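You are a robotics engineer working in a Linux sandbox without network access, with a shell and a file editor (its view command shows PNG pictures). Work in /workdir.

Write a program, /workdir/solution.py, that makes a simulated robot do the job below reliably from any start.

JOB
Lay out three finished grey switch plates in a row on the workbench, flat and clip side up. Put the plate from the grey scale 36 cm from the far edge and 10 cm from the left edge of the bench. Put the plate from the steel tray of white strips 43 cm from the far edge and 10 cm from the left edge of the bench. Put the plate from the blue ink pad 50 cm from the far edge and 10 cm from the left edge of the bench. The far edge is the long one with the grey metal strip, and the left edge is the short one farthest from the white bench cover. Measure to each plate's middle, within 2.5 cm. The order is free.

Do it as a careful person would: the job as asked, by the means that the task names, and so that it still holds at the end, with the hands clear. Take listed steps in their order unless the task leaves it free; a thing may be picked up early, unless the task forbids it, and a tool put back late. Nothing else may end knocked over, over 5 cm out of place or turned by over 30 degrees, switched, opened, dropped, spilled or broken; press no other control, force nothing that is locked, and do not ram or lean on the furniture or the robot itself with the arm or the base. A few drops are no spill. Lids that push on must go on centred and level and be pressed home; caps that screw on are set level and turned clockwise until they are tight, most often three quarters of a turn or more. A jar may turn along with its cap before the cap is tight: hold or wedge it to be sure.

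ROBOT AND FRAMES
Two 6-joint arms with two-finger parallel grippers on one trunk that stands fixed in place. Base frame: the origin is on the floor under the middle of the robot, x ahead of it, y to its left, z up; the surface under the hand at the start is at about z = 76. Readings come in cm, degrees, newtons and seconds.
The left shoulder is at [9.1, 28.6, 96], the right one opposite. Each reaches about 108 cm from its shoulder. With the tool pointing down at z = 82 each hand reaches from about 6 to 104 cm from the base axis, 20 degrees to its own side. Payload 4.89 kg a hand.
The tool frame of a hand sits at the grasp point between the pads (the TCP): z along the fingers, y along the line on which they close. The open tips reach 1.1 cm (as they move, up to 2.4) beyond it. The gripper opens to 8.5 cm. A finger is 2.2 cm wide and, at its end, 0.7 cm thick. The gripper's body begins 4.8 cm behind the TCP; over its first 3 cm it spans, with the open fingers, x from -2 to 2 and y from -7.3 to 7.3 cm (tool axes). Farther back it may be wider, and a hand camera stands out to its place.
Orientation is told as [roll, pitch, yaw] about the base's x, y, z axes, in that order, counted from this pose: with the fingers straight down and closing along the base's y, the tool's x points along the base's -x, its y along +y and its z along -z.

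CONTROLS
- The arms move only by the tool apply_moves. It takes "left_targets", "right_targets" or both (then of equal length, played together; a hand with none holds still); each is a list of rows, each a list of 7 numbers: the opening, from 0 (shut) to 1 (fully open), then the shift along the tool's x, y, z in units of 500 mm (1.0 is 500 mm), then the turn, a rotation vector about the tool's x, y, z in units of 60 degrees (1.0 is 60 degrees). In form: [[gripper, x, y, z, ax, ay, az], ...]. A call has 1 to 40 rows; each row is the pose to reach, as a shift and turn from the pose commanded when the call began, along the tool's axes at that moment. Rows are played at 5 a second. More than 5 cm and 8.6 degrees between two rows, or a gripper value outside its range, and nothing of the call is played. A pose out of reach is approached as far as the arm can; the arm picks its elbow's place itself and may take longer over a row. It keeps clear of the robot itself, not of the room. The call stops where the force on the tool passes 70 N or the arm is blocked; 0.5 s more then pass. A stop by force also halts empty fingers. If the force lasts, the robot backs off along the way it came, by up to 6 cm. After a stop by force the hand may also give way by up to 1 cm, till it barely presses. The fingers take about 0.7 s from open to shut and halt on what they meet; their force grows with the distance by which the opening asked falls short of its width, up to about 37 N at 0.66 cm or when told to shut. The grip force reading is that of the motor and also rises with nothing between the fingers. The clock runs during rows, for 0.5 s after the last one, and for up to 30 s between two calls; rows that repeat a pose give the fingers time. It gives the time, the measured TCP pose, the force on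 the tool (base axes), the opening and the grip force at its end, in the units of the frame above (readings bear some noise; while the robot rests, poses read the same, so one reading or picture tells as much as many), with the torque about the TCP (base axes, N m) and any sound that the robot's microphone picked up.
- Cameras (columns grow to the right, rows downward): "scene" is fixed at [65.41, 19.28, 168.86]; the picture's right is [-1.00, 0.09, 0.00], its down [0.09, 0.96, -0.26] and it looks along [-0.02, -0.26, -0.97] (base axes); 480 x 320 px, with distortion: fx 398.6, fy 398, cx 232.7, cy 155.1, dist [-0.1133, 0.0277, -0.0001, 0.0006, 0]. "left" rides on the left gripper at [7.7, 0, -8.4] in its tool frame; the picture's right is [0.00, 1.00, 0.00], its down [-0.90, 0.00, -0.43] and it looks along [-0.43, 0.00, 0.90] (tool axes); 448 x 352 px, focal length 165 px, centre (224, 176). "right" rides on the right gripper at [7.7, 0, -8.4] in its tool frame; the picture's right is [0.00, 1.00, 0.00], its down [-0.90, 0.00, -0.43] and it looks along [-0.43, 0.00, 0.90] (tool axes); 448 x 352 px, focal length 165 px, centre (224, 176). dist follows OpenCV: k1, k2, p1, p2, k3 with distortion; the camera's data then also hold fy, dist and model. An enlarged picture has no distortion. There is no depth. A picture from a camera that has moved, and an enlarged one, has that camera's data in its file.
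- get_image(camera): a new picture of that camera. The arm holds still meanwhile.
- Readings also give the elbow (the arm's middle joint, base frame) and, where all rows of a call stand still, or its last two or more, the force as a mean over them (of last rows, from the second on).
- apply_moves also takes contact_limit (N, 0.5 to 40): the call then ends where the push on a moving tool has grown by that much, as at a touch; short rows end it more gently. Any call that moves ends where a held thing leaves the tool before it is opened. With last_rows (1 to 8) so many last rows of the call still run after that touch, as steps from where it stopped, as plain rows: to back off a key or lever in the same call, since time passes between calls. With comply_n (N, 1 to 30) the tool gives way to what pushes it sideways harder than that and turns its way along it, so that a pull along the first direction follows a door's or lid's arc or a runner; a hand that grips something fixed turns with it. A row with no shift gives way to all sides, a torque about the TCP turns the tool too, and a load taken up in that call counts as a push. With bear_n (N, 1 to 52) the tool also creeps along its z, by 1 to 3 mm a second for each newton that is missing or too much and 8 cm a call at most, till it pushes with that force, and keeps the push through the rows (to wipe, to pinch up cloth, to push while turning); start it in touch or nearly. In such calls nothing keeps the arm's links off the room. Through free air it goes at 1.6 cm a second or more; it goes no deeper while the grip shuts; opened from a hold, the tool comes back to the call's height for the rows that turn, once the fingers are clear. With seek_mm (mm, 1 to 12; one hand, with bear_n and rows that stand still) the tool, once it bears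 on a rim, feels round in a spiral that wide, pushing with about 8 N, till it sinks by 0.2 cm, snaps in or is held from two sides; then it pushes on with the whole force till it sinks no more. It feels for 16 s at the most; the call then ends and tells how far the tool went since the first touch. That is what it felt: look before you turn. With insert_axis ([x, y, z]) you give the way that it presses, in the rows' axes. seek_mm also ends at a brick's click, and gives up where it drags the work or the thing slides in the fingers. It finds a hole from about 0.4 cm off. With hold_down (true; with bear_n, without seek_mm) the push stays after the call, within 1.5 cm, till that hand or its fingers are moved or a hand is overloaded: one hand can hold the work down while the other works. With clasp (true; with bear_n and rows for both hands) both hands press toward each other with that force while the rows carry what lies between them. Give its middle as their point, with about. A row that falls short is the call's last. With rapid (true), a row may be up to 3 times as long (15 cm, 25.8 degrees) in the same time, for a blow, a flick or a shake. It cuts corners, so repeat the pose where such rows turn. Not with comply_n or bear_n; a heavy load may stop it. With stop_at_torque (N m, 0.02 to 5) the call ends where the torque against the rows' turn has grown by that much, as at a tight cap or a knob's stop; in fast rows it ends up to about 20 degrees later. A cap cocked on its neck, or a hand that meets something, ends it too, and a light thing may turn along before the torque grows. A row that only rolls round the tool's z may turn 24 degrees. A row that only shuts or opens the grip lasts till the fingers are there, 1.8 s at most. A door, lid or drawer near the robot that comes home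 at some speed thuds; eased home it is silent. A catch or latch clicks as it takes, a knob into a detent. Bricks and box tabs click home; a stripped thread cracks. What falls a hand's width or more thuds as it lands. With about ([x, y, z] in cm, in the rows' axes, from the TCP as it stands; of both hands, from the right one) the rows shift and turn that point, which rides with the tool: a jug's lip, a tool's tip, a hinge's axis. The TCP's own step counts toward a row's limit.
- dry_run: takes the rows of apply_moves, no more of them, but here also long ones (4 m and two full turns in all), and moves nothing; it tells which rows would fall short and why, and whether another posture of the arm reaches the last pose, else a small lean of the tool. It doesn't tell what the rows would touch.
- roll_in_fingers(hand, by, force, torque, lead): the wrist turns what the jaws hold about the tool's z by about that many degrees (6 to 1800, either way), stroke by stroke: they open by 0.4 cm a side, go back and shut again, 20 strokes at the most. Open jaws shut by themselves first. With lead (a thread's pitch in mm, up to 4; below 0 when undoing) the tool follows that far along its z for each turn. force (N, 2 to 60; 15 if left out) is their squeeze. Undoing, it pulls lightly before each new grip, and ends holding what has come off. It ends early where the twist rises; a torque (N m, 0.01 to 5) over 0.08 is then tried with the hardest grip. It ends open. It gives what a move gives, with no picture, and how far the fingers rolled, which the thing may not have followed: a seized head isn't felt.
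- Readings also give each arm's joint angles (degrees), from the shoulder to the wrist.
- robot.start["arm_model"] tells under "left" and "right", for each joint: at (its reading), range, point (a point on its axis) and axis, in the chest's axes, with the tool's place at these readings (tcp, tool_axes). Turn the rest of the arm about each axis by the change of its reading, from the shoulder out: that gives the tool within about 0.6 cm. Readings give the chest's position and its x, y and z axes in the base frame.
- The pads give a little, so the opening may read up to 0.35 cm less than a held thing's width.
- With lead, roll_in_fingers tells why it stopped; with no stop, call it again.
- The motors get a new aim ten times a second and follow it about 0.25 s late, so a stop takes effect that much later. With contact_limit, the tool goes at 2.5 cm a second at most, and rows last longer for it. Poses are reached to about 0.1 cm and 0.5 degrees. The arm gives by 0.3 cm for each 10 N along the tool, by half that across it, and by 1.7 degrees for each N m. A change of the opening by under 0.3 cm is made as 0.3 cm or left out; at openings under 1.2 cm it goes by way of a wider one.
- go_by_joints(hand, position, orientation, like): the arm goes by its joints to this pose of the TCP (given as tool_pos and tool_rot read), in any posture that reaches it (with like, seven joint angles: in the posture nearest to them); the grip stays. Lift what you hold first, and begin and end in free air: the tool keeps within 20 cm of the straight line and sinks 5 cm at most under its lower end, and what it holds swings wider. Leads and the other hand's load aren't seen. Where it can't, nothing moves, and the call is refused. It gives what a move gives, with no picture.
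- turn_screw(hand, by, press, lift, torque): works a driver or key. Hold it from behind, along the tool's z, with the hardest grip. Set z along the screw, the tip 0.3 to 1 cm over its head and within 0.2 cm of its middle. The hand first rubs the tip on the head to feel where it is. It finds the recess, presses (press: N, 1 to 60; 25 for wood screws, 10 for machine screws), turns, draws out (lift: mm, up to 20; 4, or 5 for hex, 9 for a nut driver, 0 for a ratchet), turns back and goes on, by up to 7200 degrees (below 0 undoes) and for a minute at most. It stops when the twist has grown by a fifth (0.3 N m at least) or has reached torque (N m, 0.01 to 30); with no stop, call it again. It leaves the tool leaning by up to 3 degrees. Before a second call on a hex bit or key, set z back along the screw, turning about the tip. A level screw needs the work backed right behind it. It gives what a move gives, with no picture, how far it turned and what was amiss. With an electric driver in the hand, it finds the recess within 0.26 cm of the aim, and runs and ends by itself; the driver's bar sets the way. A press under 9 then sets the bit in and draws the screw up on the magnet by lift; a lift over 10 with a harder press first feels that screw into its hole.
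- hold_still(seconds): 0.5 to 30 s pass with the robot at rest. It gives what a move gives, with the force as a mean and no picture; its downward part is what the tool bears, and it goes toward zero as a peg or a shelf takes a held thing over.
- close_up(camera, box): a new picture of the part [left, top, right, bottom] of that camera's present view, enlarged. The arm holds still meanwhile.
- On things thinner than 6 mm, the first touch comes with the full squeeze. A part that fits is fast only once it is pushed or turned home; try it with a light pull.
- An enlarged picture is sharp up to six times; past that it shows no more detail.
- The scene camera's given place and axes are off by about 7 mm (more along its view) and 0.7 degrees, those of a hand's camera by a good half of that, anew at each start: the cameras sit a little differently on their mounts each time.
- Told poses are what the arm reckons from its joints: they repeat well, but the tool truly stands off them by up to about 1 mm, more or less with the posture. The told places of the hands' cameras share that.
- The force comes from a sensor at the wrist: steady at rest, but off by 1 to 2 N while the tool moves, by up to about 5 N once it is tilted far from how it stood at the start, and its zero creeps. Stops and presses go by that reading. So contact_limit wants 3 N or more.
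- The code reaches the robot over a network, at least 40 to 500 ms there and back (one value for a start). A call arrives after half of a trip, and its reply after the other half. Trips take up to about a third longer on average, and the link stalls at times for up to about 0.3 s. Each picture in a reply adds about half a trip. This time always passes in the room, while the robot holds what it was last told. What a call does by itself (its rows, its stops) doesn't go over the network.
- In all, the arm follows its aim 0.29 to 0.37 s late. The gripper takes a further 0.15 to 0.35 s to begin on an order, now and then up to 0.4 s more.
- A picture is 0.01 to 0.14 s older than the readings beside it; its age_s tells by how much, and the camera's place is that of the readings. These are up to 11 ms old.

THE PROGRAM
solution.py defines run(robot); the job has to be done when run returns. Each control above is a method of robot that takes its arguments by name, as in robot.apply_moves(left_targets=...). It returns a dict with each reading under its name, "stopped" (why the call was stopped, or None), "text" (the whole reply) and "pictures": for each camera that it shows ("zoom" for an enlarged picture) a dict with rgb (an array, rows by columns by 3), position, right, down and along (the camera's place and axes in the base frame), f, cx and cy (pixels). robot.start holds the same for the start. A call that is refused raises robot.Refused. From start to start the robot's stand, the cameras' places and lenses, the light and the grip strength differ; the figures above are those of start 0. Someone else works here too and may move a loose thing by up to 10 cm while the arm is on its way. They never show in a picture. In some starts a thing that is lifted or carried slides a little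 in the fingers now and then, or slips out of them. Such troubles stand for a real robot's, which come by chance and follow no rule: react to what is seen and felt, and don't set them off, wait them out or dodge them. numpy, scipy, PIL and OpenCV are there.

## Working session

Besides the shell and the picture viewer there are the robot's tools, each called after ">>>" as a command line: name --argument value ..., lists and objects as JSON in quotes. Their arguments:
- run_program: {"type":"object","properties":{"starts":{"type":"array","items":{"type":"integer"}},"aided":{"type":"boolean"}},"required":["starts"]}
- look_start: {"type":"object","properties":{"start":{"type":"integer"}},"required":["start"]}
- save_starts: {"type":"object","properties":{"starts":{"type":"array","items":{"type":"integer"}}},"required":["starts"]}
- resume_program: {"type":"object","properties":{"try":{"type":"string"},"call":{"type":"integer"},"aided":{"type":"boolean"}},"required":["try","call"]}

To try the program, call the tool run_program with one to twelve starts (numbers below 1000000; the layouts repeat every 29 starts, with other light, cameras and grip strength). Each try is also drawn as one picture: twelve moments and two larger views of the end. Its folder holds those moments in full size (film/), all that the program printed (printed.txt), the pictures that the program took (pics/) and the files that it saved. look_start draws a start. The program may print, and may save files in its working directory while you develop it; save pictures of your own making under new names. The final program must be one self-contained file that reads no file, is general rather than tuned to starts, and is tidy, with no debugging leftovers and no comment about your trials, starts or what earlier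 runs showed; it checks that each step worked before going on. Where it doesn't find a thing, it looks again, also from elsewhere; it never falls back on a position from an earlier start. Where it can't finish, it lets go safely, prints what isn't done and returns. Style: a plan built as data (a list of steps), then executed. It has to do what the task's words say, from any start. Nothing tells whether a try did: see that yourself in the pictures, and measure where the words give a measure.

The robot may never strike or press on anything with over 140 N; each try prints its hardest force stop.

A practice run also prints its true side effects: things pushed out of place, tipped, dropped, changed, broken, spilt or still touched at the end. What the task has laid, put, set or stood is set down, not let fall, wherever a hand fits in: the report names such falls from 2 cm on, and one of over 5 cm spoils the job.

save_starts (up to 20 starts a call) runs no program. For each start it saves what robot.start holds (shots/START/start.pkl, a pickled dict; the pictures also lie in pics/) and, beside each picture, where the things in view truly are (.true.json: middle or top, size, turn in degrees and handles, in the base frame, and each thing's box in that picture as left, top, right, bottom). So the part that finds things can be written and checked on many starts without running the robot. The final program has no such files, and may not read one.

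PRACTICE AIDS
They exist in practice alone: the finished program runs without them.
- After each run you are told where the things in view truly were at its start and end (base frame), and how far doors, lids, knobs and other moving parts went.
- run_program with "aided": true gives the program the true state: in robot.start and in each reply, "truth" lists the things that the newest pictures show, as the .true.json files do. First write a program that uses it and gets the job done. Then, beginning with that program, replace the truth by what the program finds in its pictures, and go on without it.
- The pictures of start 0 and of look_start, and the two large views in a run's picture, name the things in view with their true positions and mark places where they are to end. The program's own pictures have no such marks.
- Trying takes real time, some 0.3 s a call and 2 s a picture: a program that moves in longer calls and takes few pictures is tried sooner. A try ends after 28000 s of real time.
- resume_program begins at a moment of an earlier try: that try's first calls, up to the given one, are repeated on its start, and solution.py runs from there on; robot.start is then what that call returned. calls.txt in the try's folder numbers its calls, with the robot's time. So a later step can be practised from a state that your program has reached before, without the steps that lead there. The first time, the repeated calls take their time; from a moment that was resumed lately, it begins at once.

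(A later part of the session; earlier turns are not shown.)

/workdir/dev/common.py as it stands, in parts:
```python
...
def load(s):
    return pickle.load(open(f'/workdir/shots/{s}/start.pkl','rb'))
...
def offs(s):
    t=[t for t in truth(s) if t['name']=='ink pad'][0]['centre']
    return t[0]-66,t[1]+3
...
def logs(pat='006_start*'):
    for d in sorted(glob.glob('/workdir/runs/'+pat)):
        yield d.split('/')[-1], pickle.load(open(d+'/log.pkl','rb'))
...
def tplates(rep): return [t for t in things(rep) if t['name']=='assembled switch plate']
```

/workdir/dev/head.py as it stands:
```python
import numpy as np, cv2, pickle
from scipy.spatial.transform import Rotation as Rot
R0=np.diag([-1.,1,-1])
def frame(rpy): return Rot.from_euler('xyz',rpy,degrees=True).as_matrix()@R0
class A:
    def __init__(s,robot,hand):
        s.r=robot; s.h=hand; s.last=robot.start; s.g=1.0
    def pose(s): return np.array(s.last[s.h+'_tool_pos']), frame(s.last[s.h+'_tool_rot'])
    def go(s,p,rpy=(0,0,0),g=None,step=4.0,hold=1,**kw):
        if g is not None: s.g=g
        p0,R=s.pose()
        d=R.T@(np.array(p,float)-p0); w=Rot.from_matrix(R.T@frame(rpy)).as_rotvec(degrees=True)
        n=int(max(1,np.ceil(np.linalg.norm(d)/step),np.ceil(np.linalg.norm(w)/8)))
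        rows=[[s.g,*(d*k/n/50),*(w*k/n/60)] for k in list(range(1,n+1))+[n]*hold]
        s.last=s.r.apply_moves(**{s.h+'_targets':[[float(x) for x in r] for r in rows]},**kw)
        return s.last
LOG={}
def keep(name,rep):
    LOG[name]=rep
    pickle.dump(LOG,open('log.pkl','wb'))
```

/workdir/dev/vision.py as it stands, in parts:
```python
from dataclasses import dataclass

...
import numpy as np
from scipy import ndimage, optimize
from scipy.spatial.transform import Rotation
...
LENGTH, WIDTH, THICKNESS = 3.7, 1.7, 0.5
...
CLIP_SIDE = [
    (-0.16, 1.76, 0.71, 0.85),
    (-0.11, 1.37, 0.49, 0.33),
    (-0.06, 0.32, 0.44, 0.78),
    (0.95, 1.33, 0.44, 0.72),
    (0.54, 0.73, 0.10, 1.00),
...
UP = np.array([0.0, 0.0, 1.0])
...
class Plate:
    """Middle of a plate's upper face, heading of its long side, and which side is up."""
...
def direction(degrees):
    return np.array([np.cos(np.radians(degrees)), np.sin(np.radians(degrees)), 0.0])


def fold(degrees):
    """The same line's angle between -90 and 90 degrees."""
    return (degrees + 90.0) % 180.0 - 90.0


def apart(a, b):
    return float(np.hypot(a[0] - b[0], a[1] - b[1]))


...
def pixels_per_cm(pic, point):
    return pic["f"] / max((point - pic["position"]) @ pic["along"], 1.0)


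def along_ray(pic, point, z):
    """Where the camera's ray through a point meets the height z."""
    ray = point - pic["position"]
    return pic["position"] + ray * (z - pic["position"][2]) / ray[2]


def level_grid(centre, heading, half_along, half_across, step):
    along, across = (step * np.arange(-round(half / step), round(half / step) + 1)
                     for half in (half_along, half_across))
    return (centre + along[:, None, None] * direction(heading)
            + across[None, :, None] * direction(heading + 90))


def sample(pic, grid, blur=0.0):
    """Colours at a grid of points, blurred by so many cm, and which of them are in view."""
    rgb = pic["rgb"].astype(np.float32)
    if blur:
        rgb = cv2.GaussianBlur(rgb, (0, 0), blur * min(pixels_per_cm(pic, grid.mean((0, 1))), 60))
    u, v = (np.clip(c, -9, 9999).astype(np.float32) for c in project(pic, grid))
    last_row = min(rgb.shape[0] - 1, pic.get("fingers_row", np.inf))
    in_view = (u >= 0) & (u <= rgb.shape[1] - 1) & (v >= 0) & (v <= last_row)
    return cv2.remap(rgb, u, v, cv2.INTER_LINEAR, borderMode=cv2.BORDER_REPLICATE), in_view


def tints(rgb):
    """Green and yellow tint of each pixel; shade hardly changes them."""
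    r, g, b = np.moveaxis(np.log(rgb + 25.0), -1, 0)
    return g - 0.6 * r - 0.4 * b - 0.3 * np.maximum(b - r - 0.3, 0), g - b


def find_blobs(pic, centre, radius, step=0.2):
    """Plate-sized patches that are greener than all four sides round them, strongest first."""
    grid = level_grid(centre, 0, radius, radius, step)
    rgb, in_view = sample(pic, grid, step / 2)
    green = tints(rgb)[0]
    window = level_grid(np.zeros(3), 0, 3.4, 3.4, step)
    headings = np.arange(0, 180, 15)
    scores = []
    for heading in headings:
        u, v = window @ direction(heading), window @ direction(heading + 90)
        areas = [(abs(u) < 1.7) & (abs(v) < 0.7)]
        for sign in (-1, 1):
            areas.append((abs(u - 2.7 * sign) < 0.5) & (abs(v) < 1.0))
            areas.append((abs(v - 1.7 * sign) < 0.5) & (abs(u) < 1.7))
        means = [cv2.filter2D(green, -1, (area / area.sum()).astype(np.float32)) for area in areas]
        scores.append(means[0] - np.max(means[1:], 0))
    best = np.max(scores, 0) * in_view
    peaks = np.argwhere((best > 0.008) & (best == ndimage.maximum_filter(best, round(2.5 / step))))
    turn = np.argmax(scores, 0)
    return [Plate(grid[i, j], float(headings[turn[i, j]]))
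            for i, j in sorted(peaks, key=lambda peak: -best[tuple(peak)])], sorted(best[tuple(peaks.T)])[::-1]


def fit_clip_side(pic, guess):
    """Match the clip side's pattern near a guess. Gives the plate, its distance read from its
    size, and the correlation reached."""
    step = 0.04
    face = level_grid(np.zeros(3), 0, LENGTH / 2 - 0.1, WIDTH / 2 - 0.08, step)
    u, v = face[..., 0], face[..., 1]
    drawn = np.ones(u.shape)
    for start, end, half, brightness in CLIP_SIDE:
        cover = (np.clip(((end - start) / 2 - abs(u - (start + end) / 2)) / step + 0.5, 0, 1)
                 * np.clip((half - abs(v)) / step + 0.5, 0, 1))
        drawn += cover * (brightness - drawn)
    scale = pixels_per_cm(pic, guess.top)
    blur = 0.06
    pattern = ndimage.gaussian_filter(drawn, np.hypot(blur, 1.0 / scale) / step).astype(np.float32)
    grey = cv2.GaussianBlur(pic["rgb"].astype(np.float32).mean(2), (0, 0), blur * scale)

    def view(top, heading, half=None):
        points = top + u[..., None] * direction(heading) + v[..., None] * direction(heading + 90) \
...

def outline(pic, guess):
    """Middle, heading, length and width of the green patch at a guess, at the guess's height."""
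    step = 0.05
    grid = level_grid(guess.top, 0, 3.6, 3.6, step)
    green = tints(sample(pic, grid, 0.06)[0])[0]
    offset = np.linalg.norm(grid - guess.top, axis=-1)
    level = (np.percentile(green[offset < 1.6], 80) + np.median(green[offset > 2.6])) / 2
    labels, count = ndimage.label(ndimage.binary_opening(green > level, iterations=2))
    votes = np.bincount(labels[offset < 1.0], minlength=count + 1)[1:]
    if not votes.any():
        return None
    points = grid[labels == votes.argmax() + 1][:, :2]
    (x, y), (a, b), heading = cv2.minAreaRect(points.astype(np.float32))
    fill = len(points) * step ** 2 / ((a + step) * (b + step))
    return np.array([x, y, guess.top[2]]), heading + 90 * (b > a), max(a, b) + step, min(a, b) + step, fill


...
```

```bash
cd /workdir/dev; python3 -c "
import pickle, numpy as np
np.set_printoptions(precision=3,suppress=True,linewidth=150)
R=pickle.load(open('rows.pkl','rb')); x=np.array(R['x'])
def cls(r):
    b,cy,b2,tex,l=r[6:]
    if b>0.4 and cy>0.22: return 'ink'
    if abs(b2)<0.35 and l>85:
        if tex<0.02: return 'scale'
        if tex>0.13: return 'tray'
for n in ('scale','ink','tray'):
    best={}
    for r in R[n]: best[r[0]]=max(best.get(r[0],0),r[2])
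    f=np.array([list(r)+[r[2]/best[r[0]]] for r in x if cls(r)==n]); print(n,len(f),min(best.values())); print(f[np.argsort(-f[:,-1])][:5])
"
cat > t_fit.py <<'EOF'
from common import *
import vision as V, time
np.set_printoptions(precision=2,suppress=True,linewidth=170)
for n,L in logs():
    D=dict(L[::-1]); out=[]
    for kind in ('high','over'):
      for k in ('scale','tray','ink'):
        p=D[k+kind+'z']['pictures']['zoom']
        t=min(tplates(D[k+'over']),key=lambda t:np.linalg.norm(t['centre']-D[k+'overz']['pictures']['zoom']['position']-16*p['along']))
        c=np.array([*t['centre'][:2],t['foot_top_z'][1]])
        t0=time.time()
        B,S=V.find_blobs(p,c+[0.7,-0.5,0.3],5); b=B[0]
        f,q=V.fit_clip_side(p,b)
        out.append([*(f.top-c),f.heading%180-90,q,S[0]*10])
    out=np.array(out); print(n,'high',out[:3,:3].mean(0),np.ptp(out[:3,:3],axis=0),'over',out[3:,:3].mean(0),np.ptp(out[3:,:3],axis=0),'dz',out[3:,2]-out[3:,2].mean(),'yaw',abs(out[:,3]).max().round(1),'q',out[:,4].min().round(2),out[:,5].min().round(2))
print(time.time()-t0)
EOF
python3 t_fit.py
```

```text
scale 321 0.024478342
[[ 26.      2.      0.048  32.2   -38.     15.      0.04   -0.      0.029   0.013 231.249   1.193]
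 [  2.     10.      0.034  99.6     9.8   120.      0.005  -0.028   0.004   0.019 134.783   1.189]
 [ 36.     15.      0.031 115.     -8.6    60.      0.087   0.07    0.056   0.02  116.88    1.188]
 [ 20.      7.      0.042 101.6     9.4   120.     -0.08   -0.036  -0.08    0.018 133.514   1.152]
 [ 38.     12.      0.037 101.4    10.6    60.     -0.086  -0.057  -0.082   0.015 145.385   1.134]]
ink 23 0.096623175
[[ 33.      5.      0.052 118.    -13.4   120.      0.452   0.353   0.482   0.014 105.65    0.294]
 [ 29.      8.      0.053 113.     -5.8    60.      0.531   0.373   0.462   0.02   96.306   0.282]
 [ 22.      9.      0.046 118.      6.2   120.      0.474   0.342   0.487   0.015 132.481   0.273]
 [ 29.     10.      0.047 113.      0.2    90.      0.51    0.358   0.5     0.022  92.493   0.25 ]
 [ 33.      7.      0.043 118.     -7.2    90.      0.447   0.348   0.469   0.015 101.53    0.241]]
tray 486 0.041780945
[[ 39.     10.      0.053  37.     -0.8   120.     -0.167  -0.029  -0.166   0.281 192.965   0.918]
 [ 39.     11.      0.05   37.     -2.6    60.     -0.17   -0.028  -0.162   0.286 165.104   0.876]
 [ 39.     12.      0.05   37.     -4.2   120.     -0.164  -0.018  -0.155   0.28  106.735   0.863]
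 [ 39.     13.      0.046  37.2    12.6   105.     -0.154  -0.014  -0.148   0.27  111.886   0.807]
 [ 39.     14.      0.046  37.      6.8   105.     -0.162  -0.025  -0.163   0.277 178.948   0.791]]
006_start11 high [ 0.66 -0.12 -1.73] [0.6  0.03 1.34] over [ 0.16 -0.16 -0.82] [0.42 0.01 1.09] dz [ 0.53 -0.56  0.03] yaw 1.0 q 0.88 0.38
006_start13 high [ 0.14 -0.29  0.27] [0.38 0.04 0.69] over [-0.1  -0.23  0.63] [0.39 0.01 0.86] dz [ 0.19 -0.53  0.34] yaw 1.3 q 0.88 0.43
006_start14 high [ 0.33 -0.71 -1.38] [0.22 0.02 0.55] over [ 0.06 -0.67 -0.81] [0.13 0.03 0.48] dz [ 0.25 -0.24 -0.01] yaw 1.3 q 0.89 0.36
006_start15 high [ 0.33  0.14 -1.7 ] [0.29 0.02 0.51] over [-0.13  0.07 -0.87] [0.57 0.03 1.23] dz [ 0.27 -0.75  0.48] yaw 1.4 q 0.88 0.39
006_start17 high [ 0.15 -0.05 -0.97] [0.46 0.   0.98] over [-0.21 -0.1  -0.33] [0.47 0.02 1.07] dz [ 0.45 -0.62  0.16] yaw 1.4 q 0.89 0.39
006_start4 high [ 0.52  0.33 -0.44] [0.49 0.07 1.04] over [0.1  0.26 0.3 ] [0.08 0.01 0.22] dz [ 0.02 -0.12  0.1 ] yaw 1.2 q 0.92 0.4
006_start5 high [ 0.34 -0.32 -1.04] [0.57 0.02 1.16] over [-0.3  -0.3   0.29] [0.24 0.02 0.41] dz [ 0.22 -0.2  -0.02] yaw 1.1 q 0.9 0.39
006_start6 high [ 0.7  -0.55 -1.21] [0.36 0.03 0.86] over [ 0.36 -0.46 -0.6 ] [0.14 0.02 0.39] dz [ 0.16 -0.23  0.07] yaw 2.1 q 0.93 0.4
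006_start7 high [ 0.58  0.29 -1.6 ] [0.38 0.05 0.74] over [ 0.06  0.25 -0.48] [0.3  0.03 0.68] dz [ 0.12 -0.4   0.28] yaw 1.3 q 0.9 0.42
006_start8 high [ 0.18  0.21 -0.86] [0.29 0.05 0.54] over [-0.29  0.2   0.12] [0.15 0.05 0.17] dz [ 0.1  -0.08 -0.02] yaw 1.1 q 0.92 0.41
0.07812952995300293
```

```bash
cd /workdir/dev; cat > t_fit.py <<'EOF'
from common import *
import vision as V, time
np.set_printoptions(precision=2,suppress=True,linewidth=190)
def ends(p,f,mode):
    step=0.02; out=[]
    for s in (0,180):
        g=V.level_grid(f.top+V.LENGTH/2*V.direction(f.heading+s),f.heading+s,0.4,0.45,step)
        rgb,_=V.sample(p,g,0.02); prof=rgb.mean(1)
        if mode==0:
            ch=prof-prof.mean(1,keepdims=True); d=ch[:8].mean(0)-ch[-8:].mean(0); w=(ch-ch[-8:].mean(0))@d/(d@d)
            gr=np.maximum(-np.gradient(V.ndimage.gaussian_filter1d(w,2)),0)**3
        elif mode==1:
            ch=prof-0.85*prof.mean(1,keepdims=True); gr=np.linalg.norm(V.ndimage.gaussian_filter1d(ch,1.5,axis=0,order=1),axis=1)**4
        else:
            w=V.tints(prof)[0]; gr=np.maximum(-np.gradient(V.ndimage.gaussian_filter1d(w,2)),0)**3
        out.append((gr@np.arange(len(gr))/gr.sum()-(len(gr)-1)/2)*step)
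    L=V.LENGTH+sum(out); mid=f.top+(out[0]-out[1])/2*V.direction(f.heading)
    return p['position']+(mid-p['position'])*V.LENGTH/L
for mode in (0,1,2):
  res=[]
  for n,L in logs():
    D=dict(L[::-1]); out=[]
    for kind in ('high','over'):
      for k in ('scale','tray','ink'):
        p=D[k+kind+'z']['pictures']['zoom']
        t=min(tplates(D[k+'over']),key=lambda t:np.linalg.norm(t['centre']-D[k+'overz']['pictures']['zoom']['position']-16*p['along']))
        c=np.array([*t['centre'][:2],t['foot_top_z'][1]])
        B,S=V.find_blobs(p,c+[0.7,-0.5,0.3],5); b=B[0]
        f,q=V.fit_clip_side(p,b)
        out.append(ends(p,f,mode)-c)
    out=np.array(out); res.append([*(out[3:,2]-out[3:,2].mean()),*(out[:3].mean(0)-out[3:].mean(0))])
    if mode==0: print(n,'high',out[:3,:3].mean(0),np.ptp(out[:3,:3],axis=0),'over',out[3:,:3].mean(0),np.ptp(out[3:,:3],axis=0),'dz',out[3:,2]-out[3:,2].mean())
  print(mode,np.mean(res,0),np.std(res,0))
EOF
python3 t_fit.py
```

```text
006_start11 high [-0.07 -0.13 -0.26] [0.26 0.01 0.49] over [-0.06 -0.14 -0.38] [0.17 0.01 0.19] dz [-0.07 -0.06  0.12]
006_start13 high [-0.33 -0.27  1.18] [0.2  0.05 0.42] over [-0.34 -0.21  1.07] [0.08 0.01 0.13] dz [-0.05 -0.02  0.07]
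006_start14 high [-0.04 -0.68 -0.63] [0.2  0.02 0.37] over [ 0.01 -0.64 -0.69] [0.15 0.01 0.13] dz [-0.05 -0.03  0.08]
006_start15 high [-0.45  0.14 -0.11] [0.22 0.03 0.54] over [-0.45  0.08 -0.24] [0.1  0.01 0.16] dz [-0.06 -0.04  0.1 ]
006_start17 high [-0.38 -0.03  0.09] [0.27 0.04 0.64] over [-0.36 -0.08 -0.02] [0.2  0.03 0.17] dz [-0.11  0.06  0.05]
006_start4 high [0.05 0.32 0.47] [0.1  0.03 0.34] over [0.01 0.28 0.46] [0.08 0.02 0.11] dz [-0.06  0.01  0.05]
006_start5 high [-0.45 -0.31  0.52] [0.15 0.04 0.41] over [-0.37 -0.28  0.43] [0.05 0.02 0.19] dz [-0.08 -0.03  0.11]
006_start6 high [ 0.18 -0.51 -0.17] [0.17 0.01 0.39] over [ 0.21 -0.42 -0.31] [0.14 0.04 0.13] dz [-0.09  0.05  0.04]
006_start7 high [-0.26  0.27  0.08] [0.22 0.03 0.51] over [-0.2   0.26  0.  ] [0.04 0.01 0.13] dz [-0.01 -0.06  0.07]
006_start8 high [-0.41  0.21  0.3 ] [0.11 0.05 0.32] over [-0.36  0.23  0.26] [0.04 0.06 0.16] dz [-0.08  0.    0.08]
0 [-0.07 -0.01  0.08 -0.03 -0.01  0.09] [0.03 0.04 0.03 0.03 0.05 0.04]
1 [-0.01 -0.17  0.18  0.05 -0.01 -0.07] [0.14 0.31 0.16 0.15 0.07 0.34]
2 [-0.01 -0.09  0.1  -0.08 -0.01  0.19] [0.03 0.03 0.03 0.03 0.04 0.06]
```

```bash
cd /workdir/dev; python3 - <<'EOF'
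s=open('vision.py').read()
s=s.replace('''def outline(pic, guess):''','''def range_by_length(pic, plate):
    """The plate's place, with its distance read from how long it looks."""
    step, overshoot = 0.02, []
    for heading in (plate.heading, plate.heading + 180):
        end = plate.top + LENGTH / 2 * direction(heading)
        foot = along_ray(pic, end - plate.height * UP, end[2])
        end += max((foot - end) @ direction(heading), 0) * direction(heading)
        across = 0.1 if plate.side == "edge" else 0.45
        profile = sample(pic, level_grid(end, heading, 0.44, across, step), step)[0].mean(1)
        chroma = profile - profile.mean(1, keepdims=True)
        contrast = chroma @ (chroma[:8].mean(0) - chroma[-8:].mean(0))
        weight = np.maximum(-ndimage.gaussian_filter1d(contrast, 2, order=1), 1e-6) ** 3
        overshoot.append(step * np.average(np.arange(len(weight)) - len(weight) // 2, weights=weight))
    middle = plate.top + (overshoot[0] - overshoot[1]) / 2 * direction(plate.heading)
    return pic["position"] + (middle - pic["position"]) * LENGTH / (LENGTH + sum(overshoot))


def outline(pic, guess):''')
open('vision.py','w').write(s)
EOF
cat > t_cal.py <<'EOF'
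from common import *
from head import frame
import vision as V, time
np.set_printoptions(precision=2,suppress=True,linewidth=190)
for n,L in logs('007*'):
    D=dict(L[::-1]); A=[];B=[]
    for k,o in enumerate(((0,0,-45),(0,0,45),(0,25,0),(0,-20,0))):
        p=D[f'cal{k}z']['pictures']['zoom']; t=min(tplates(D[f'cal{k}']),key=lambda t:abs(t['centre'][0]-67)); c=np.array([*t['centre'][:2],t['foot_top_z'][1]])
        b=V.find_blobs(p,c,4)[0][0]; f,q=V.fit_clip_side(p,b); f.top=V.along_ray(p,f.top,c[2]); top=V.range_by_length(p,f); f.top=top; top=V.range_by_length(p,f)
        print(n,o,frame(o).T@(c-top),q); A.append(np.hstack([np.eye(3),-frame(o)])); B.append(top)
    x,res,*_=np.linalg.lstsq(np.vstack(A),np.hstack(B)); print(x[:3]-c,x[3:],res**.5)
    if n.endswith('16'):
      for k in [a+b for a in ('flat','state0','state1','state3') for b in ('','y0','y1','high')]:
        p=D[k+'z']['pictures']['zoom']; t=min(tplates(D[k]),key=lambda t:abs(t['centre'][0]-62)); c=np.array([*t['centre'][:2],76.5])
        Bs,S=V.find_blobs(p,c,4); b=Bs[0]; f,q=V.fit_clip_side(p,b); o=V.outline(p,b); S2=V.find_blobs(D[k]['pictures']['left'],c,12)[1]
        print(k,t['tilt'],round(S[0],3),np.array(S2[:2])*10,'q',round(q,2),o[0]-c,np.array(o[1:]))
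for n,L in logs('006*'):
    D=dict(L[::-1]); r=[]
    for k in ('scale','tray','ink'):
      for kk in ('over','high'):
        p=D[k+kk+'z']['pictures']['zoom']
        t=min(tplates(D[k+'over']),key=lambda t:np.linalg.norm(t['centre']-D[k+'overz']['pictures']['zoom']['position']-16*p['along'])); c=np.array([*t['centre'][:2],t['foot_top_z'][1]])
        b=V.find_blobs(p,c,4)[0][0]; r+=V.outline(p,b)[2:]
    p=D['scenez']['pictures']['zoom']; c=np.array(max(tplates(D['start']),key=lambda t:t['centre'][0])['centre']); Bs=V.find_blobs(p,c,12)[0]
    print(n[4:],np.array(r),np.array([V.fit_clip_side(p,b)[1] for b in Bs[:4]]))
EOF
python3 t_cal.py
```

```text
007_start16 (0, 0, -45) [-0.52  0.33 -0.06] 0.9524574875831604
007_start16 (0, 0, 45) [-0.33  0.4  -0.33] 0.9374630451202393
007_start16 (0, 25, 0) [-0.51  0.36  0.09] 0.9767407178878784
007_start16 (0, -20, 0) [-0.52  0.36 -0.07] 0.9150378704071045
[ 0.07  0.12 -0.07] [-0.53  0.47 -0.03] [0.31]
flat 0 0.082 [0.79 0.17] q 0.94 [-0.62 -0.4   0.  ] [90.    3.75  1.9   0.96]
flaty0 0 0.084 [0.81 0.17] q 0.93 [-0.1  -0.73  0.  ] [90.    3.8   1.85  0.96]
flaty1 0 0.075 [0.72 0.22] q 0.86 [-0.5   0.47  0.  ] [90.    3.9   1.75  0.98]
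flathigh 0 0.084 [0.76 0.16] q 0.96 [-0.7  -0.47  0.  ] [90.    3.8   1.95  0.96]
state0 180 0.075 [0.75 0.21] q 0.71 [-0.58 -0.4   0.  ] [90.    3.75  1.9   0.97]
state0y0 180 0.08 [0.78 0.18] q 0.74 [-0.08 -0.72  0.  ] [90.    3.8   1.8   0.98]
state0y1 180 0.069 [0.64 0.19] q 0.72 [-0.47  0.53  0.  ] [90.    3.9   1.8   0.95]
state0high 180 0.077 [0.71 0.18] q 0.78 [-0.65 -0.48  0.  ] [90.    3.8   1.95  0.96]
state1 90 0.068 [0.68 0.22] q 0.82 [-0.33 -0.35  0.  ] [90.    4.05  1.3   0.93]
state1y0 90 0.054 [0.6  0.15] q 0.69 [ 0.1 -0.4  0. ] [90.    4.35  0.95  0.92]
state1y1 90 0.036 [0.36 0.2 ] q 0.73 [-0.47  0.22  0.  ] [90.    4.6   0.7   0.92]
state1high 90 0.071 [0.7  0.17] q 0.65 [-0.38 -0.43  0.  ] [90.    4.    1.3   0.94]
state3 90 0.069 [0.7  0.21] q 0.62 [-0.32 -0.35  0.  ] [90.    4.05  1.3   0.93]
state3y0 90 0.056 [0.59 0.17] q 0.68 [ 0.1  -0.35  0.  ] [90.    4.35  1.05  0.87]
state3y1 90 0.035 [0.38 0.2 ] q 0.74 [-0.48  0.23  0.  ] [90.    4.6   0.7   0.91]
state3high 90 0.071 [0.69 0.16] q 0.77 [-0.37 -0.45  0.  ] [90.    3.95  1.3   0.94]
007_start9 (0, 0, -45) [-0.48  0.07 -0.04] 0.9599937200546265
007_start9 (0, 0, 45) [-0.17  0.01 -0.43] 0.9333111047744751
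007_start9 (0, 25, 0) [-0.38 -0.02 -0.1 ] 0.9753475785255432
007_start9 (0, -20, 0) [-0.41  0.04 -0.12] 0.9176214337348938
[-0.03  0.21 -0.06] [-0.34  0.2  -0.11] [0.31]
start11 [3.65 1.85 0.93 3.75 1.9  0.93 3.65 1.85 0.95 3.75 1.95 0.91 3.7  1.9  0.96 3.8  1.9  0.98] [0.95 0.59 0.72 0.69]
start13 [4.   2.05 0.96 4.   2.   0.94 4.   2.05 0.99 3.95 2.05 0.95 4.1  2.1  0.99 4.   2.05 0.97] [0.95 0.58 0.69]
start14 [3.5  1.85 0.94 3.65 1.9  0.95 3.6  1.8  0.98 3.65 1.9  0.96 3.6  1.9  0.96 3.7  1.9  0.98] [0.95 0.69 0.75 0.71]
start15 [3.65 1.85 0.97 3.8  1.95 0.91 3.7  1.85 0.94 3.8  1.9  0.93 3.75 1.9  0.96 3.75 1.9  0.98] [0.96 0.55 0.73 0.7 ]
start17 [3.7  1.95 0.94 3.77 1.92 0.94 3.7  1.85 0.99 3.75 1.85 0.97 3.75 1.9  0.98 3.8  1.9  0.97] [0.97 0.54 0.69 0.73]
start4 [3.85 1.95 0.98 3.85 2.05 0.92 3.8  2.   0.97 3.8  2.   0.96 3.95 2.   0.98 3.85 2.05 0.96] [0.96 0.69 0.58 0.84]
start5 [3.8  2.   0.94 3.85 2.   0.94 3.85 2.   0.95 3.9  2.   0.94 3.9  2.05 0.95 3.9  2.   0.97] [0.96 0.77]
start6 [3.65 1.85 0.97 3.7  1.95 0.93 3.6  1.85 0.99 3.7  1.95 0.94 3.7  1.9  0.98 3.8  1.9  0.97] [0.95 0.69 0.58 0.72]
start7 [3.75 1.9  0.96 3.8  1.9  0.95 3.75 1.85 0.98 3.85 1.95 0.93 3.8  1.95 0.97 3.85 1.95 0.98] [0.96 0.71 0.59]
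start8 [3.75 1.95 0.94 3.81 1.92 0.94 3.8  1.9  0.98 3.8  2.   0.96 3.9  2.   0.98 3.85 2.   0.98] [0.96 0.59 0.7 ]
```

```bash
cd /workdir/dev; python3 - <<'EOF'
s=open('vision.py').read()
a=s.index('def find_blobs'); head=s[:a]
head=head.replace('''    last_row = min(rgb.shape[0] - 1, pic.get("fingers_row", np.inf))
    in_view = (u >= 0) & (u <= rgb.shape[1] - 1) & (v >= 0) & (v <= last_row)
''','''    in_view = (u >= 0) & (u <= rgb.shape[1] - 1) & (v >= 0) & (v <= rgb.shape[0] - 1)
    if pic.get("on_hand"):
        x, y = (u - pic["cx"]) / pic["f"], (v - pic["cy"]) / pic["f"]
        in_view &= (y < 0.08) | ((abs(x) < 0.18) & (y < 0.5))      # not behind the gripper
''').replace('from scipy import ndimage, optimize','from scipy import ndimage').replace('from dataclasses import dataclass','from dataclasses import dataclass, replace')
body='''def find_blobs(pic, centre, radius, step=0.2):
    """Plate-sized patches that are greener than all four sides round them, strongest first."""
    grid = level_grid(centre, 0, radius + 2, radius + 2, step)
    rgb, in_view = sample(pic, grid, step / 2)
    green = tints(rgb)[0]
    window = level_grid(np.zeros(3), 0, 3.4, 3.4, step)
    headings = np.arange(0.0, 180.0, 15.0)
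    scores = []
    for heading in headings:
        u, v = window @ direction(heading), window @ direction(heading + 90)
        areas = [(abs(u) < 1.7) & (abs(v) < 0.7)]
        for sign in (-1, 1):
            areas.append((abs(u - 2.7 * sign) < 0.5) & (abs(v) < 1.0))
            areas.append((abs(v - 1.7 * sign) < 0.5) & (abs(u) < 1.7))
        means = [cv2.filter2D(green, -1, (area / area.sum()).astype(np.float32)) for area in areas]
        scores.append(means[0] - np.max(means[1:], 0))
    best, heading = np.max(scores, 0), headings[np.argmax(scores, 0)]
    peaks = (in_view & (best > 0.012) & (best == ndimage.maximum_filter(best, round(2.5 / step)))
             & (np.linalg.norm(grid - centre, axis=-1) < radius))
    return [Plate(grid[peaks][k], heading[peaks][k]) for k in np.argsort(-best[peaks])]


def support_of(pic, plate):
    """What a plate lies on, told from its surroundings: blue, even grey or striped white."""
    grid = level_grid(plate.top, plate.heading, 5, 5, 0.2)
    rgb, _ = sample(pic, grid, 0.1)
    u, v = (abs((grid - plate.top) @ direction(plate.heading + turn)) for turn in (0, 90))
    beside = ((u > 2.4) | (v > 1.4)) & (u < 3.6) & (v < 2.4)
    ring = abs(np.hypot(u, v) - 3.8) < 1.2
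    logs = np.log(rgb + 25.0)
    red, green, blue = np.median(logs[beside], 0)
    if blue - red > 0.35 and blue - green > 0.2:
        return "ink pad"
    grey = logs.mean(2)
    texture = abs(grey - cv2.GaussianBlur(grey, (0, 0), 4))[ring]
    if abs(blue - red) < 0.36 and np.median(rgb[ring]) > 70:
        if np.percentile(texture, 90) < 0.04:
            return "scale"
        if np.median(texture) > 0.1:
            return "tray"
    return None


def match_clip_side(pic, guess, turns, reach):
    """Best match of the clip side's pattern near a guess: its correlation and the plate."""
    step, blur = 0.05, 0.07
    half = np.array([LENGTH, WIDTH]) / 2 - 0.15
    u, v, _ = np.moveaxis(level_grid(np.zeros(3), 0, *half, step), -1, 0)
    drawn = np.ones(u.shape, np.float32)
    for start, end, half_width, brightness in CLIP_SIDE:
        cover = (np.clip(np.minimum(u - start, end - u) / step + 0.5, 0, 1)
                 * np.clip((half_width - abs(v)) / step + 0.5, 0, 1))
        drawn += cover * (brightness - drawn)
    softness = np.hypot(blur, 1 / pixels_per_cm(pic, guess.top)) / step
    pattern = np.diff(ndimage.gaussian_filter(drawn, softness), axis=0)
    best = (-1.0, guess)
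    for heading in guess.heading + np.add.outer([0, 180], turns).ravel():
        grey = sample(pic, level_grid(guess.top, heading, *(half + reach), step), blur)[0].mean(2)
        match = cv2.matchTemplate(np.diff(grey, axis=0), pattern, cv2.TM_CCOEFF_NORMED)
        if match.max() > best[0]:
            shift = np.unravel_index(match.argmax(), match.shape) - np.array(match.shape) // 2
            top = guess.top + step * (shift[0] * direction(heading) + shift[1] * direction(heading + 90))
            best = (float(match.max()), Plate(top, heading))
    return best


def range_by_length(pic, plate):
    """The plate, with its distance from the camera corrected by how long it looks."""
    step, overshoot = 0.02, []
    for heading in (plate.heading, plate.heading + 180):
        end = plate.top + LENGTH / 2 * direction(heading)
        foot = along_ray(pic, end - plate.height * UP, end[2])
        end += max((foot - end) @ direction(heading), 0) * direction(heading)
        across = 0.1 if plate.side == "edge" else 0.45
        profile = sample(pic, level_grid(end, heading, 0.44, across, step), step)[0].mean(1)
        chroma = profile - profile.mean(1, keepdims=True)
        contrast = chroma @ (chroma[:8].mean(0) - chroma[-8:].mean(0))
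        weight = np.maximum(-ndimage.gaussian_filter1d(contrast, 2, order=1), 1e-6) ** 3
        overshoot.append(step * np.average(np.arange(len(weight)) - len(weight) // 2, weights=weight))
    middle = plate.top + (overshoot[0] - overshoot[1]) / 2 * direction(plate.heading)
    ray = (middle - pic["position"]) * LENGTH / (LENGTH + sum(overshoot))
    return replace(plate, top=pic["position"] + ray)


def match_outline(pic, guess):
    """A plate that shows no clip, told by the size of its outline: on its back or on edge."""
    step = 0.05
    grid = level_grid(guess.top, 0, 3.6, 3.6, step)
    green = tints(sample(pic, grid, 0.06)[0])[0]
    offset = np.linalg.norm(grid - guess.top, axis=-1)
    level = (np.percentile(green[offset < 1.6], 85) + np.median(green[offset > 2.6])) / 2
    labels, count = ndimage.label(ndimage.binary_opening(green > level, iterations=2))
    votes = np.bincount(labels[offset < 1.0], minlength=count + 1)[1:]
    if not votes.any():
        return None
    points = grid[labels == votes.argmax() + 1][:, :2]
    (x, y), sides, heading = cv2.minAreaRect(points.astype(np.float32))
    width, length = sorted(np.add(sides, step))
    if not (3.2 < length < 5.0 and 0.4 < width < 2.4 and len(points) * step ** 2 > 0.8 * length * width):
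        return None
    plate = Plate(np.array([x, y, guess.top[2]]), heading + 90 * (sides[1] > sides[0]),
                  "back" if width > 0.41 * length else "edge")
    for _ in range(2):
        middle = along_ray(pic, plate.top, plate.top[2] - plate.height / 2)
        ranged = range_by_length(pic, replace(plate, top=middle + plate.height / 2 * UP))
        plate = replace(plate, top=along_ray(pic, ranged.top - plate.height / 2 * UP, ranged.top[2]))
    return ranged


def measure_plate(pic, guess):
    """The plate at a guess in an enlarged picture, or None if that is no plate."""
    _, plate = match_clip_side(pic, guess, np.arange(-18, 19, 6), 0.7)
    score, plate = match_clip_side(pic, range_by_length(pic, plate), np.arange(-4, 5, 2), 0.2)
    global DBG; DBG=score
    if score > 0.6:
        return range_by_length(pic, plate)
    return match_outline(pic, guess)


def find_edge(pic, inner, outward, half_length):
    """The bench's edge beyond a point on the bench, as the straight line where the wood's tint
    ends: a point on it and its outward heading, or None."""
    step, depth = 0.2, 22.0
    kernel = np.r_[np.ones(4), 0, -np.ones(4)] / 4
    best, edge = 0.12, None
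    for heading in outward + np.arange(-15, 15.1, 0.5):
        grid = level_grid(inner + depth * direction(heading), heading, depth, half_length, step)[:, ::2]
        rgb, in_view = sample(pic, grid, step / 2)
        green, yellow = tints(rgb)
        drop = np.clip(ndimage.correlate1d(4 * green + yellow, kernel, axis=0), -0.3, 0.5)
        usable = ndimage.minimum_filter1d(in_view, len(kernel), axis=0)
        score = (drop * usable).sum(1) / np.maximum(usable.sum(1), 0.6 * usable.shape[1])
        if score.max() > best:
            best, edge = score.max(), (grid[score.argmax()].mean(0), heading)
    global DBG; DBG=best
    return edge
'''
open('vision.py','w').write(head+body)
EOF
cat > t_all.py <<'EOF'
from common import *
from head import frame
import vision as V, time
np.set_printoptions(precision=2,suppress=True,linewidth=190)
rng=np.random.default_rng(0)
for n,L in logs('007*16'):
    D=dict(L[::-1])
    for k in [a+b for a in ('flat','state0','state1','state3') for b in ('','y0','y1','high')]:
        p=D[k+'z']['pictures']['zoom']; t=min(tplates(D[k]),key=lambda t:abs(t['centre'][0]-62)); c=np.array([*t['centre'][:2],76.5])
        b=V.find_blobs(D[k]['pictures']['left'],c,12)[0]; f=V.measure_plate(p,b)
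        print(k,t['tilt'],round(V.DBG,2),f and (f.side,f.top-[*t['centre'][:2],t['foot_top_z'][1]],round(f.heading)))
for n,L in logs('006*'):
    D=dict(L[::-1]); q=[]; E=[]
    for k in ('scale','tray','ink'):
      for kk in ('over','high'):
        p=D[k+kk+'z']['pictures']['zoom']
        t=min(tplates(D[k+'over']),key=lambda t:np.linalg.norm(t['centre']-D[k+'overz']['pictures']['zoom']['position']-16*p['along'])); c=np.array([*t['centre'][:2],t['foot_top_z'][1]])
        b=V.find_blobs(dict(D[k+kk]['pictures']['left'],on_hand=1),c+[0,0,rng.uniform(-1.5,1)],12)[0]; f=V.measure_plate(p,b); q.append(V.DBG); E.append([*(f.top-c),V.fold(f.heading-90)])
    E=np.array(E); d=E[::2,:3].mean(0)
    p=D['scenez']['pictures']['zoom']; c=np.array(max(tplates(D['start']),key=lambda t:t['centre'][0])['centre']); sq=[]
    for b in V.find_blobs(D['scene']['pictures']['scene'],c,12)[:3]: f=V.measure_plate(p,b); sq.append((round(V.DBG,2),f and f.side))
    ox,oy=c[0]-91.2,c[1]-10; ed=[]
    for k,o,inner,out in (('side',(0,0,0),[66+ox,10+oy,76],90),('far',(0,-20,0),[91+ox,2+oy,76],0)):
        p=dict(D[k]['pictures']['left'],on_hand=1); p['position']=p['position']-frame(o)@frame((0,0,0)).T@d
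        e=V.find_edge(p,np.array(inner),out,20); ed.append([e[0][out//90]-(oy if out else ox),e[1],V.DBG])
    print(n[4:],np.array(q),E[::2,2]-d[2],abs(E[:,3]).max(),sq,np.ravel(ed))
bad=0
for s in range(40):
    p=load(s)['pictures']['scene']; ox,oy=offs(s)
    T={'scale':(91.2+ox,10+oy),'ink pad':(69.6+ox,-3+oy),'tray':(41+ox,5+oy)}; got={}
    for b in V.find_blobs(p,np.array([68,0,78.]),45): got.setdefault(V.support_of(p,b),[]).append(b)
    for k in T:
        r=[i for i,b in enumerate(got.get(k,[])) if V.apart(b.top,T[k])<3.2]
        if not r or r[0]>0: print(s,k,r,[b.top for b in got.get(k,[])[:2]])
EOF
python3 t_all.py
```

```text
flat 0 0.87 ('clip', array([-0.56, -0.41, -0.08]), 92)
flaty0 0 0.61 ('clip', array([ 0.01, -0.55, -0.33]), 90)
flaty1 0 0.81 ('clip', array([-0.49,  0.31, -0.22]), 90)
flathigh 0 0.8 ('clip', array([-0.8 , -0.48,  0.21]), 90)
state0 180 0.12 ('back', array([-0.44, -0.4 , -0.06]), 90)
state0y0 180 0.15 ('back', array([ 0.08, -0.53, -0.33]), 90)
state0y1 180 0.12 ('back', array([-0.47,  0.27, -0.34]), 90)
state0high 180 0.14 ('back', array([-0.58, -0.45,  0.08]), 90)
state1 90 0.46 ('edge', array([-0.41, -0.32, -0.2 ]), 90)
state1y0 90 0.24 ('edge', array([ 0.31, -0.09, -1.19]), 90)
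state1y1 90 0.18 ('edge', array([-0.48,  0.23, -0.57]), 90)
state1high 90 0.38 ('edge', array([-0.5 , -0.39, -0.1 ]), 90)
state3 90 0.26 ('edge', array([-0.42, -0.32, -0.18]), 90)
state3y0 90 0.19 ('edge', array([ 0.36,  0.03, -1.34]), 90)
state3y1 90 0.3 ('edge', array([-0.49, -0.16, -1.16]), 90)
state3high 90 0.23 ('edge', array([-0.5 , -0.42, -0.1 ]), 90)Traceback (most recent call last):
  File "/workdir/dev/t_all.py", line 18, in <module>
    b=V.find_blobs(dict(D[k+kk]['pictures']['left'],on_hand=1),c+[0,0,rng.uniform(-1.5,1)],12)[0]; f=V.measure_plate(p,b); q.append(V.DBG); E.append([*(f.top-c),V.fold(f.heading-90)])
                                                                                                                                                        ^^^^^
AttributeError: 'NoneType' object has no attribute 'top'
```

```bash
cd /workdir/dev; sed -i 's/step, blur = 0.05, 0.07/step, blur = 0.05, 0.12/' vision.py; python3 - <<'EOF'
s=open('t_all.py').read()
s=s.replace("b=V.find_blobs(dict(D[k+kk]['pictures']['left'],on_hand=1),c+[0,0,rng.uniform(-1.5,1)],12)[0];","B=V.find_blobs(dict(D[k+kk]['pictures']['left'],on_hand=1),c+[0,0,rng.uniform(-1.5,1)],12); i=min(range(len(B)),key=lambda i:V.apart(B[i].top,c)); b=B[i]; (i or len(B)>3) and print('   rank',k,kk,i,len(B),[x.top-c for x in B[:i]]);")
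s=s.replace("print(k,t['tilt'],round(V.DBG,2),f and (f.side,f.top-[*t['centre'][:2],t['foot_top_z'][1]],round(f.heading)))","print(k,round(V.DBG,2),f and f.side,end='; ')")
open('t_all.py','w').write(s)
EOF
python3 t_all.py | grep -v "rank.* 0 [4-9] " | cut -c1-230
```

```text
flat 0.84 clip; flaty0 0.66 clip; flaty1 0.74 clip; flathigh 0.75 clip; state0 0.09 back; state0y0 0.28 back; state0y1 0.2 back; state0high 0.21 back; state1 0.36 edge; state1y0 0.32 edge; state1y1 0.15 edge; state1high 0.27 edge;
start11 [0.89 0.91 0.87 0.85 0.82 0.76] [-0.07 -0.06  0.13] 2.0 [(0.8, 'clip'), (0.39, None), (0.4, None)] [ 25.    90.     0.19 110.     0.5    0.28]
start13 [0.9  0.93 0.91 0.89 0.82 0.84] [-0.05 -0.02  0.06] 4.0 [(0.46, None), (0.76, 'clip')] [ 24.8   89.5    0.19 110.     0.     0.3 ]
   rank scale over 1 3 [array([ 8.  , -0.2 ,  0.64])]
   rank tray high 0 10 []
start14 [0.82 0.88 0.9  0.9  0.8  0.83] [-0.06 -0.01  0.07] 4.0 [(0.88, 'clip'), (0.4, None)] [ 24.8   90.     0.21 109.8    0.5    0.29]
start15 [0.89 0.89 0.88 0.86 0.84 0.77] [-0.05 -0.03  0.09] 6.0 [(0.92, 'clip'), (0.4, None)] [ 25.    90.5    0.19 110.2    1.     0.29]
   rank scale high 1 3 [array([10.2 ,  1.4 , -0.54])]
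   rank tray high 0 14 []
start17 [0.87 0.9  0.87 0.88 0.86 0.81] [-0.12  0.08  0.04] 2.0 [(0.31, None), (0.84, 'clip')] [ 25.    90.     0.2  110.     0.     0.31]
   rank tray high 0 10 []
start4 [0.9  0.93 0.86 0.85 0.84 0.84] [-0.06  0.01  0.05] 4.0 [(0.46, None), (0.78, 'clip')] [ 25.    90.     0.22 110.     0.     0.3 ]
   rank scale high 1 2 [array([9.  , 0.6 , 0.72])]
   rank tray over 0 11 []
   rank tray high 0 12 []
start5 [0.91 0.91 0.85 0.85 0.87 0.8 ] [-0.08 -0.02  0.1 ] 2.0 [(0.88, 'clip'), (0.45, None)] [ 24.8   89.5    0.19 109.8    0.     0.3 ]
start6 [0.91 0.92 0.83 0.78 0.85 0.84] [-0.13  0.12  0.01] 4.0 [(0.37, None), (0.73, 'clip')] [ 24.8   90.     0.19 110.     0.     0.28]
   rank tray over 0 11 []
   rank tray high 0 11 []
start7 [0.91 0.9  0.9  0.89 0.82 0.81] [-0.02 -0.06  0.07] 2.0 [(0.79, 'clip'), (0.47, None)] [ 25.    90.5    0.18 109.8    0.5    0.29]
start8 [0.9  0.92 0.85 0.83 0.84 0.83] [-0.08  0.01  0.07] 0.0 [(0.47, None), (0.77, 'clip')] [ 25.    90.     0.22 109.8    0.     0.3 ]
```

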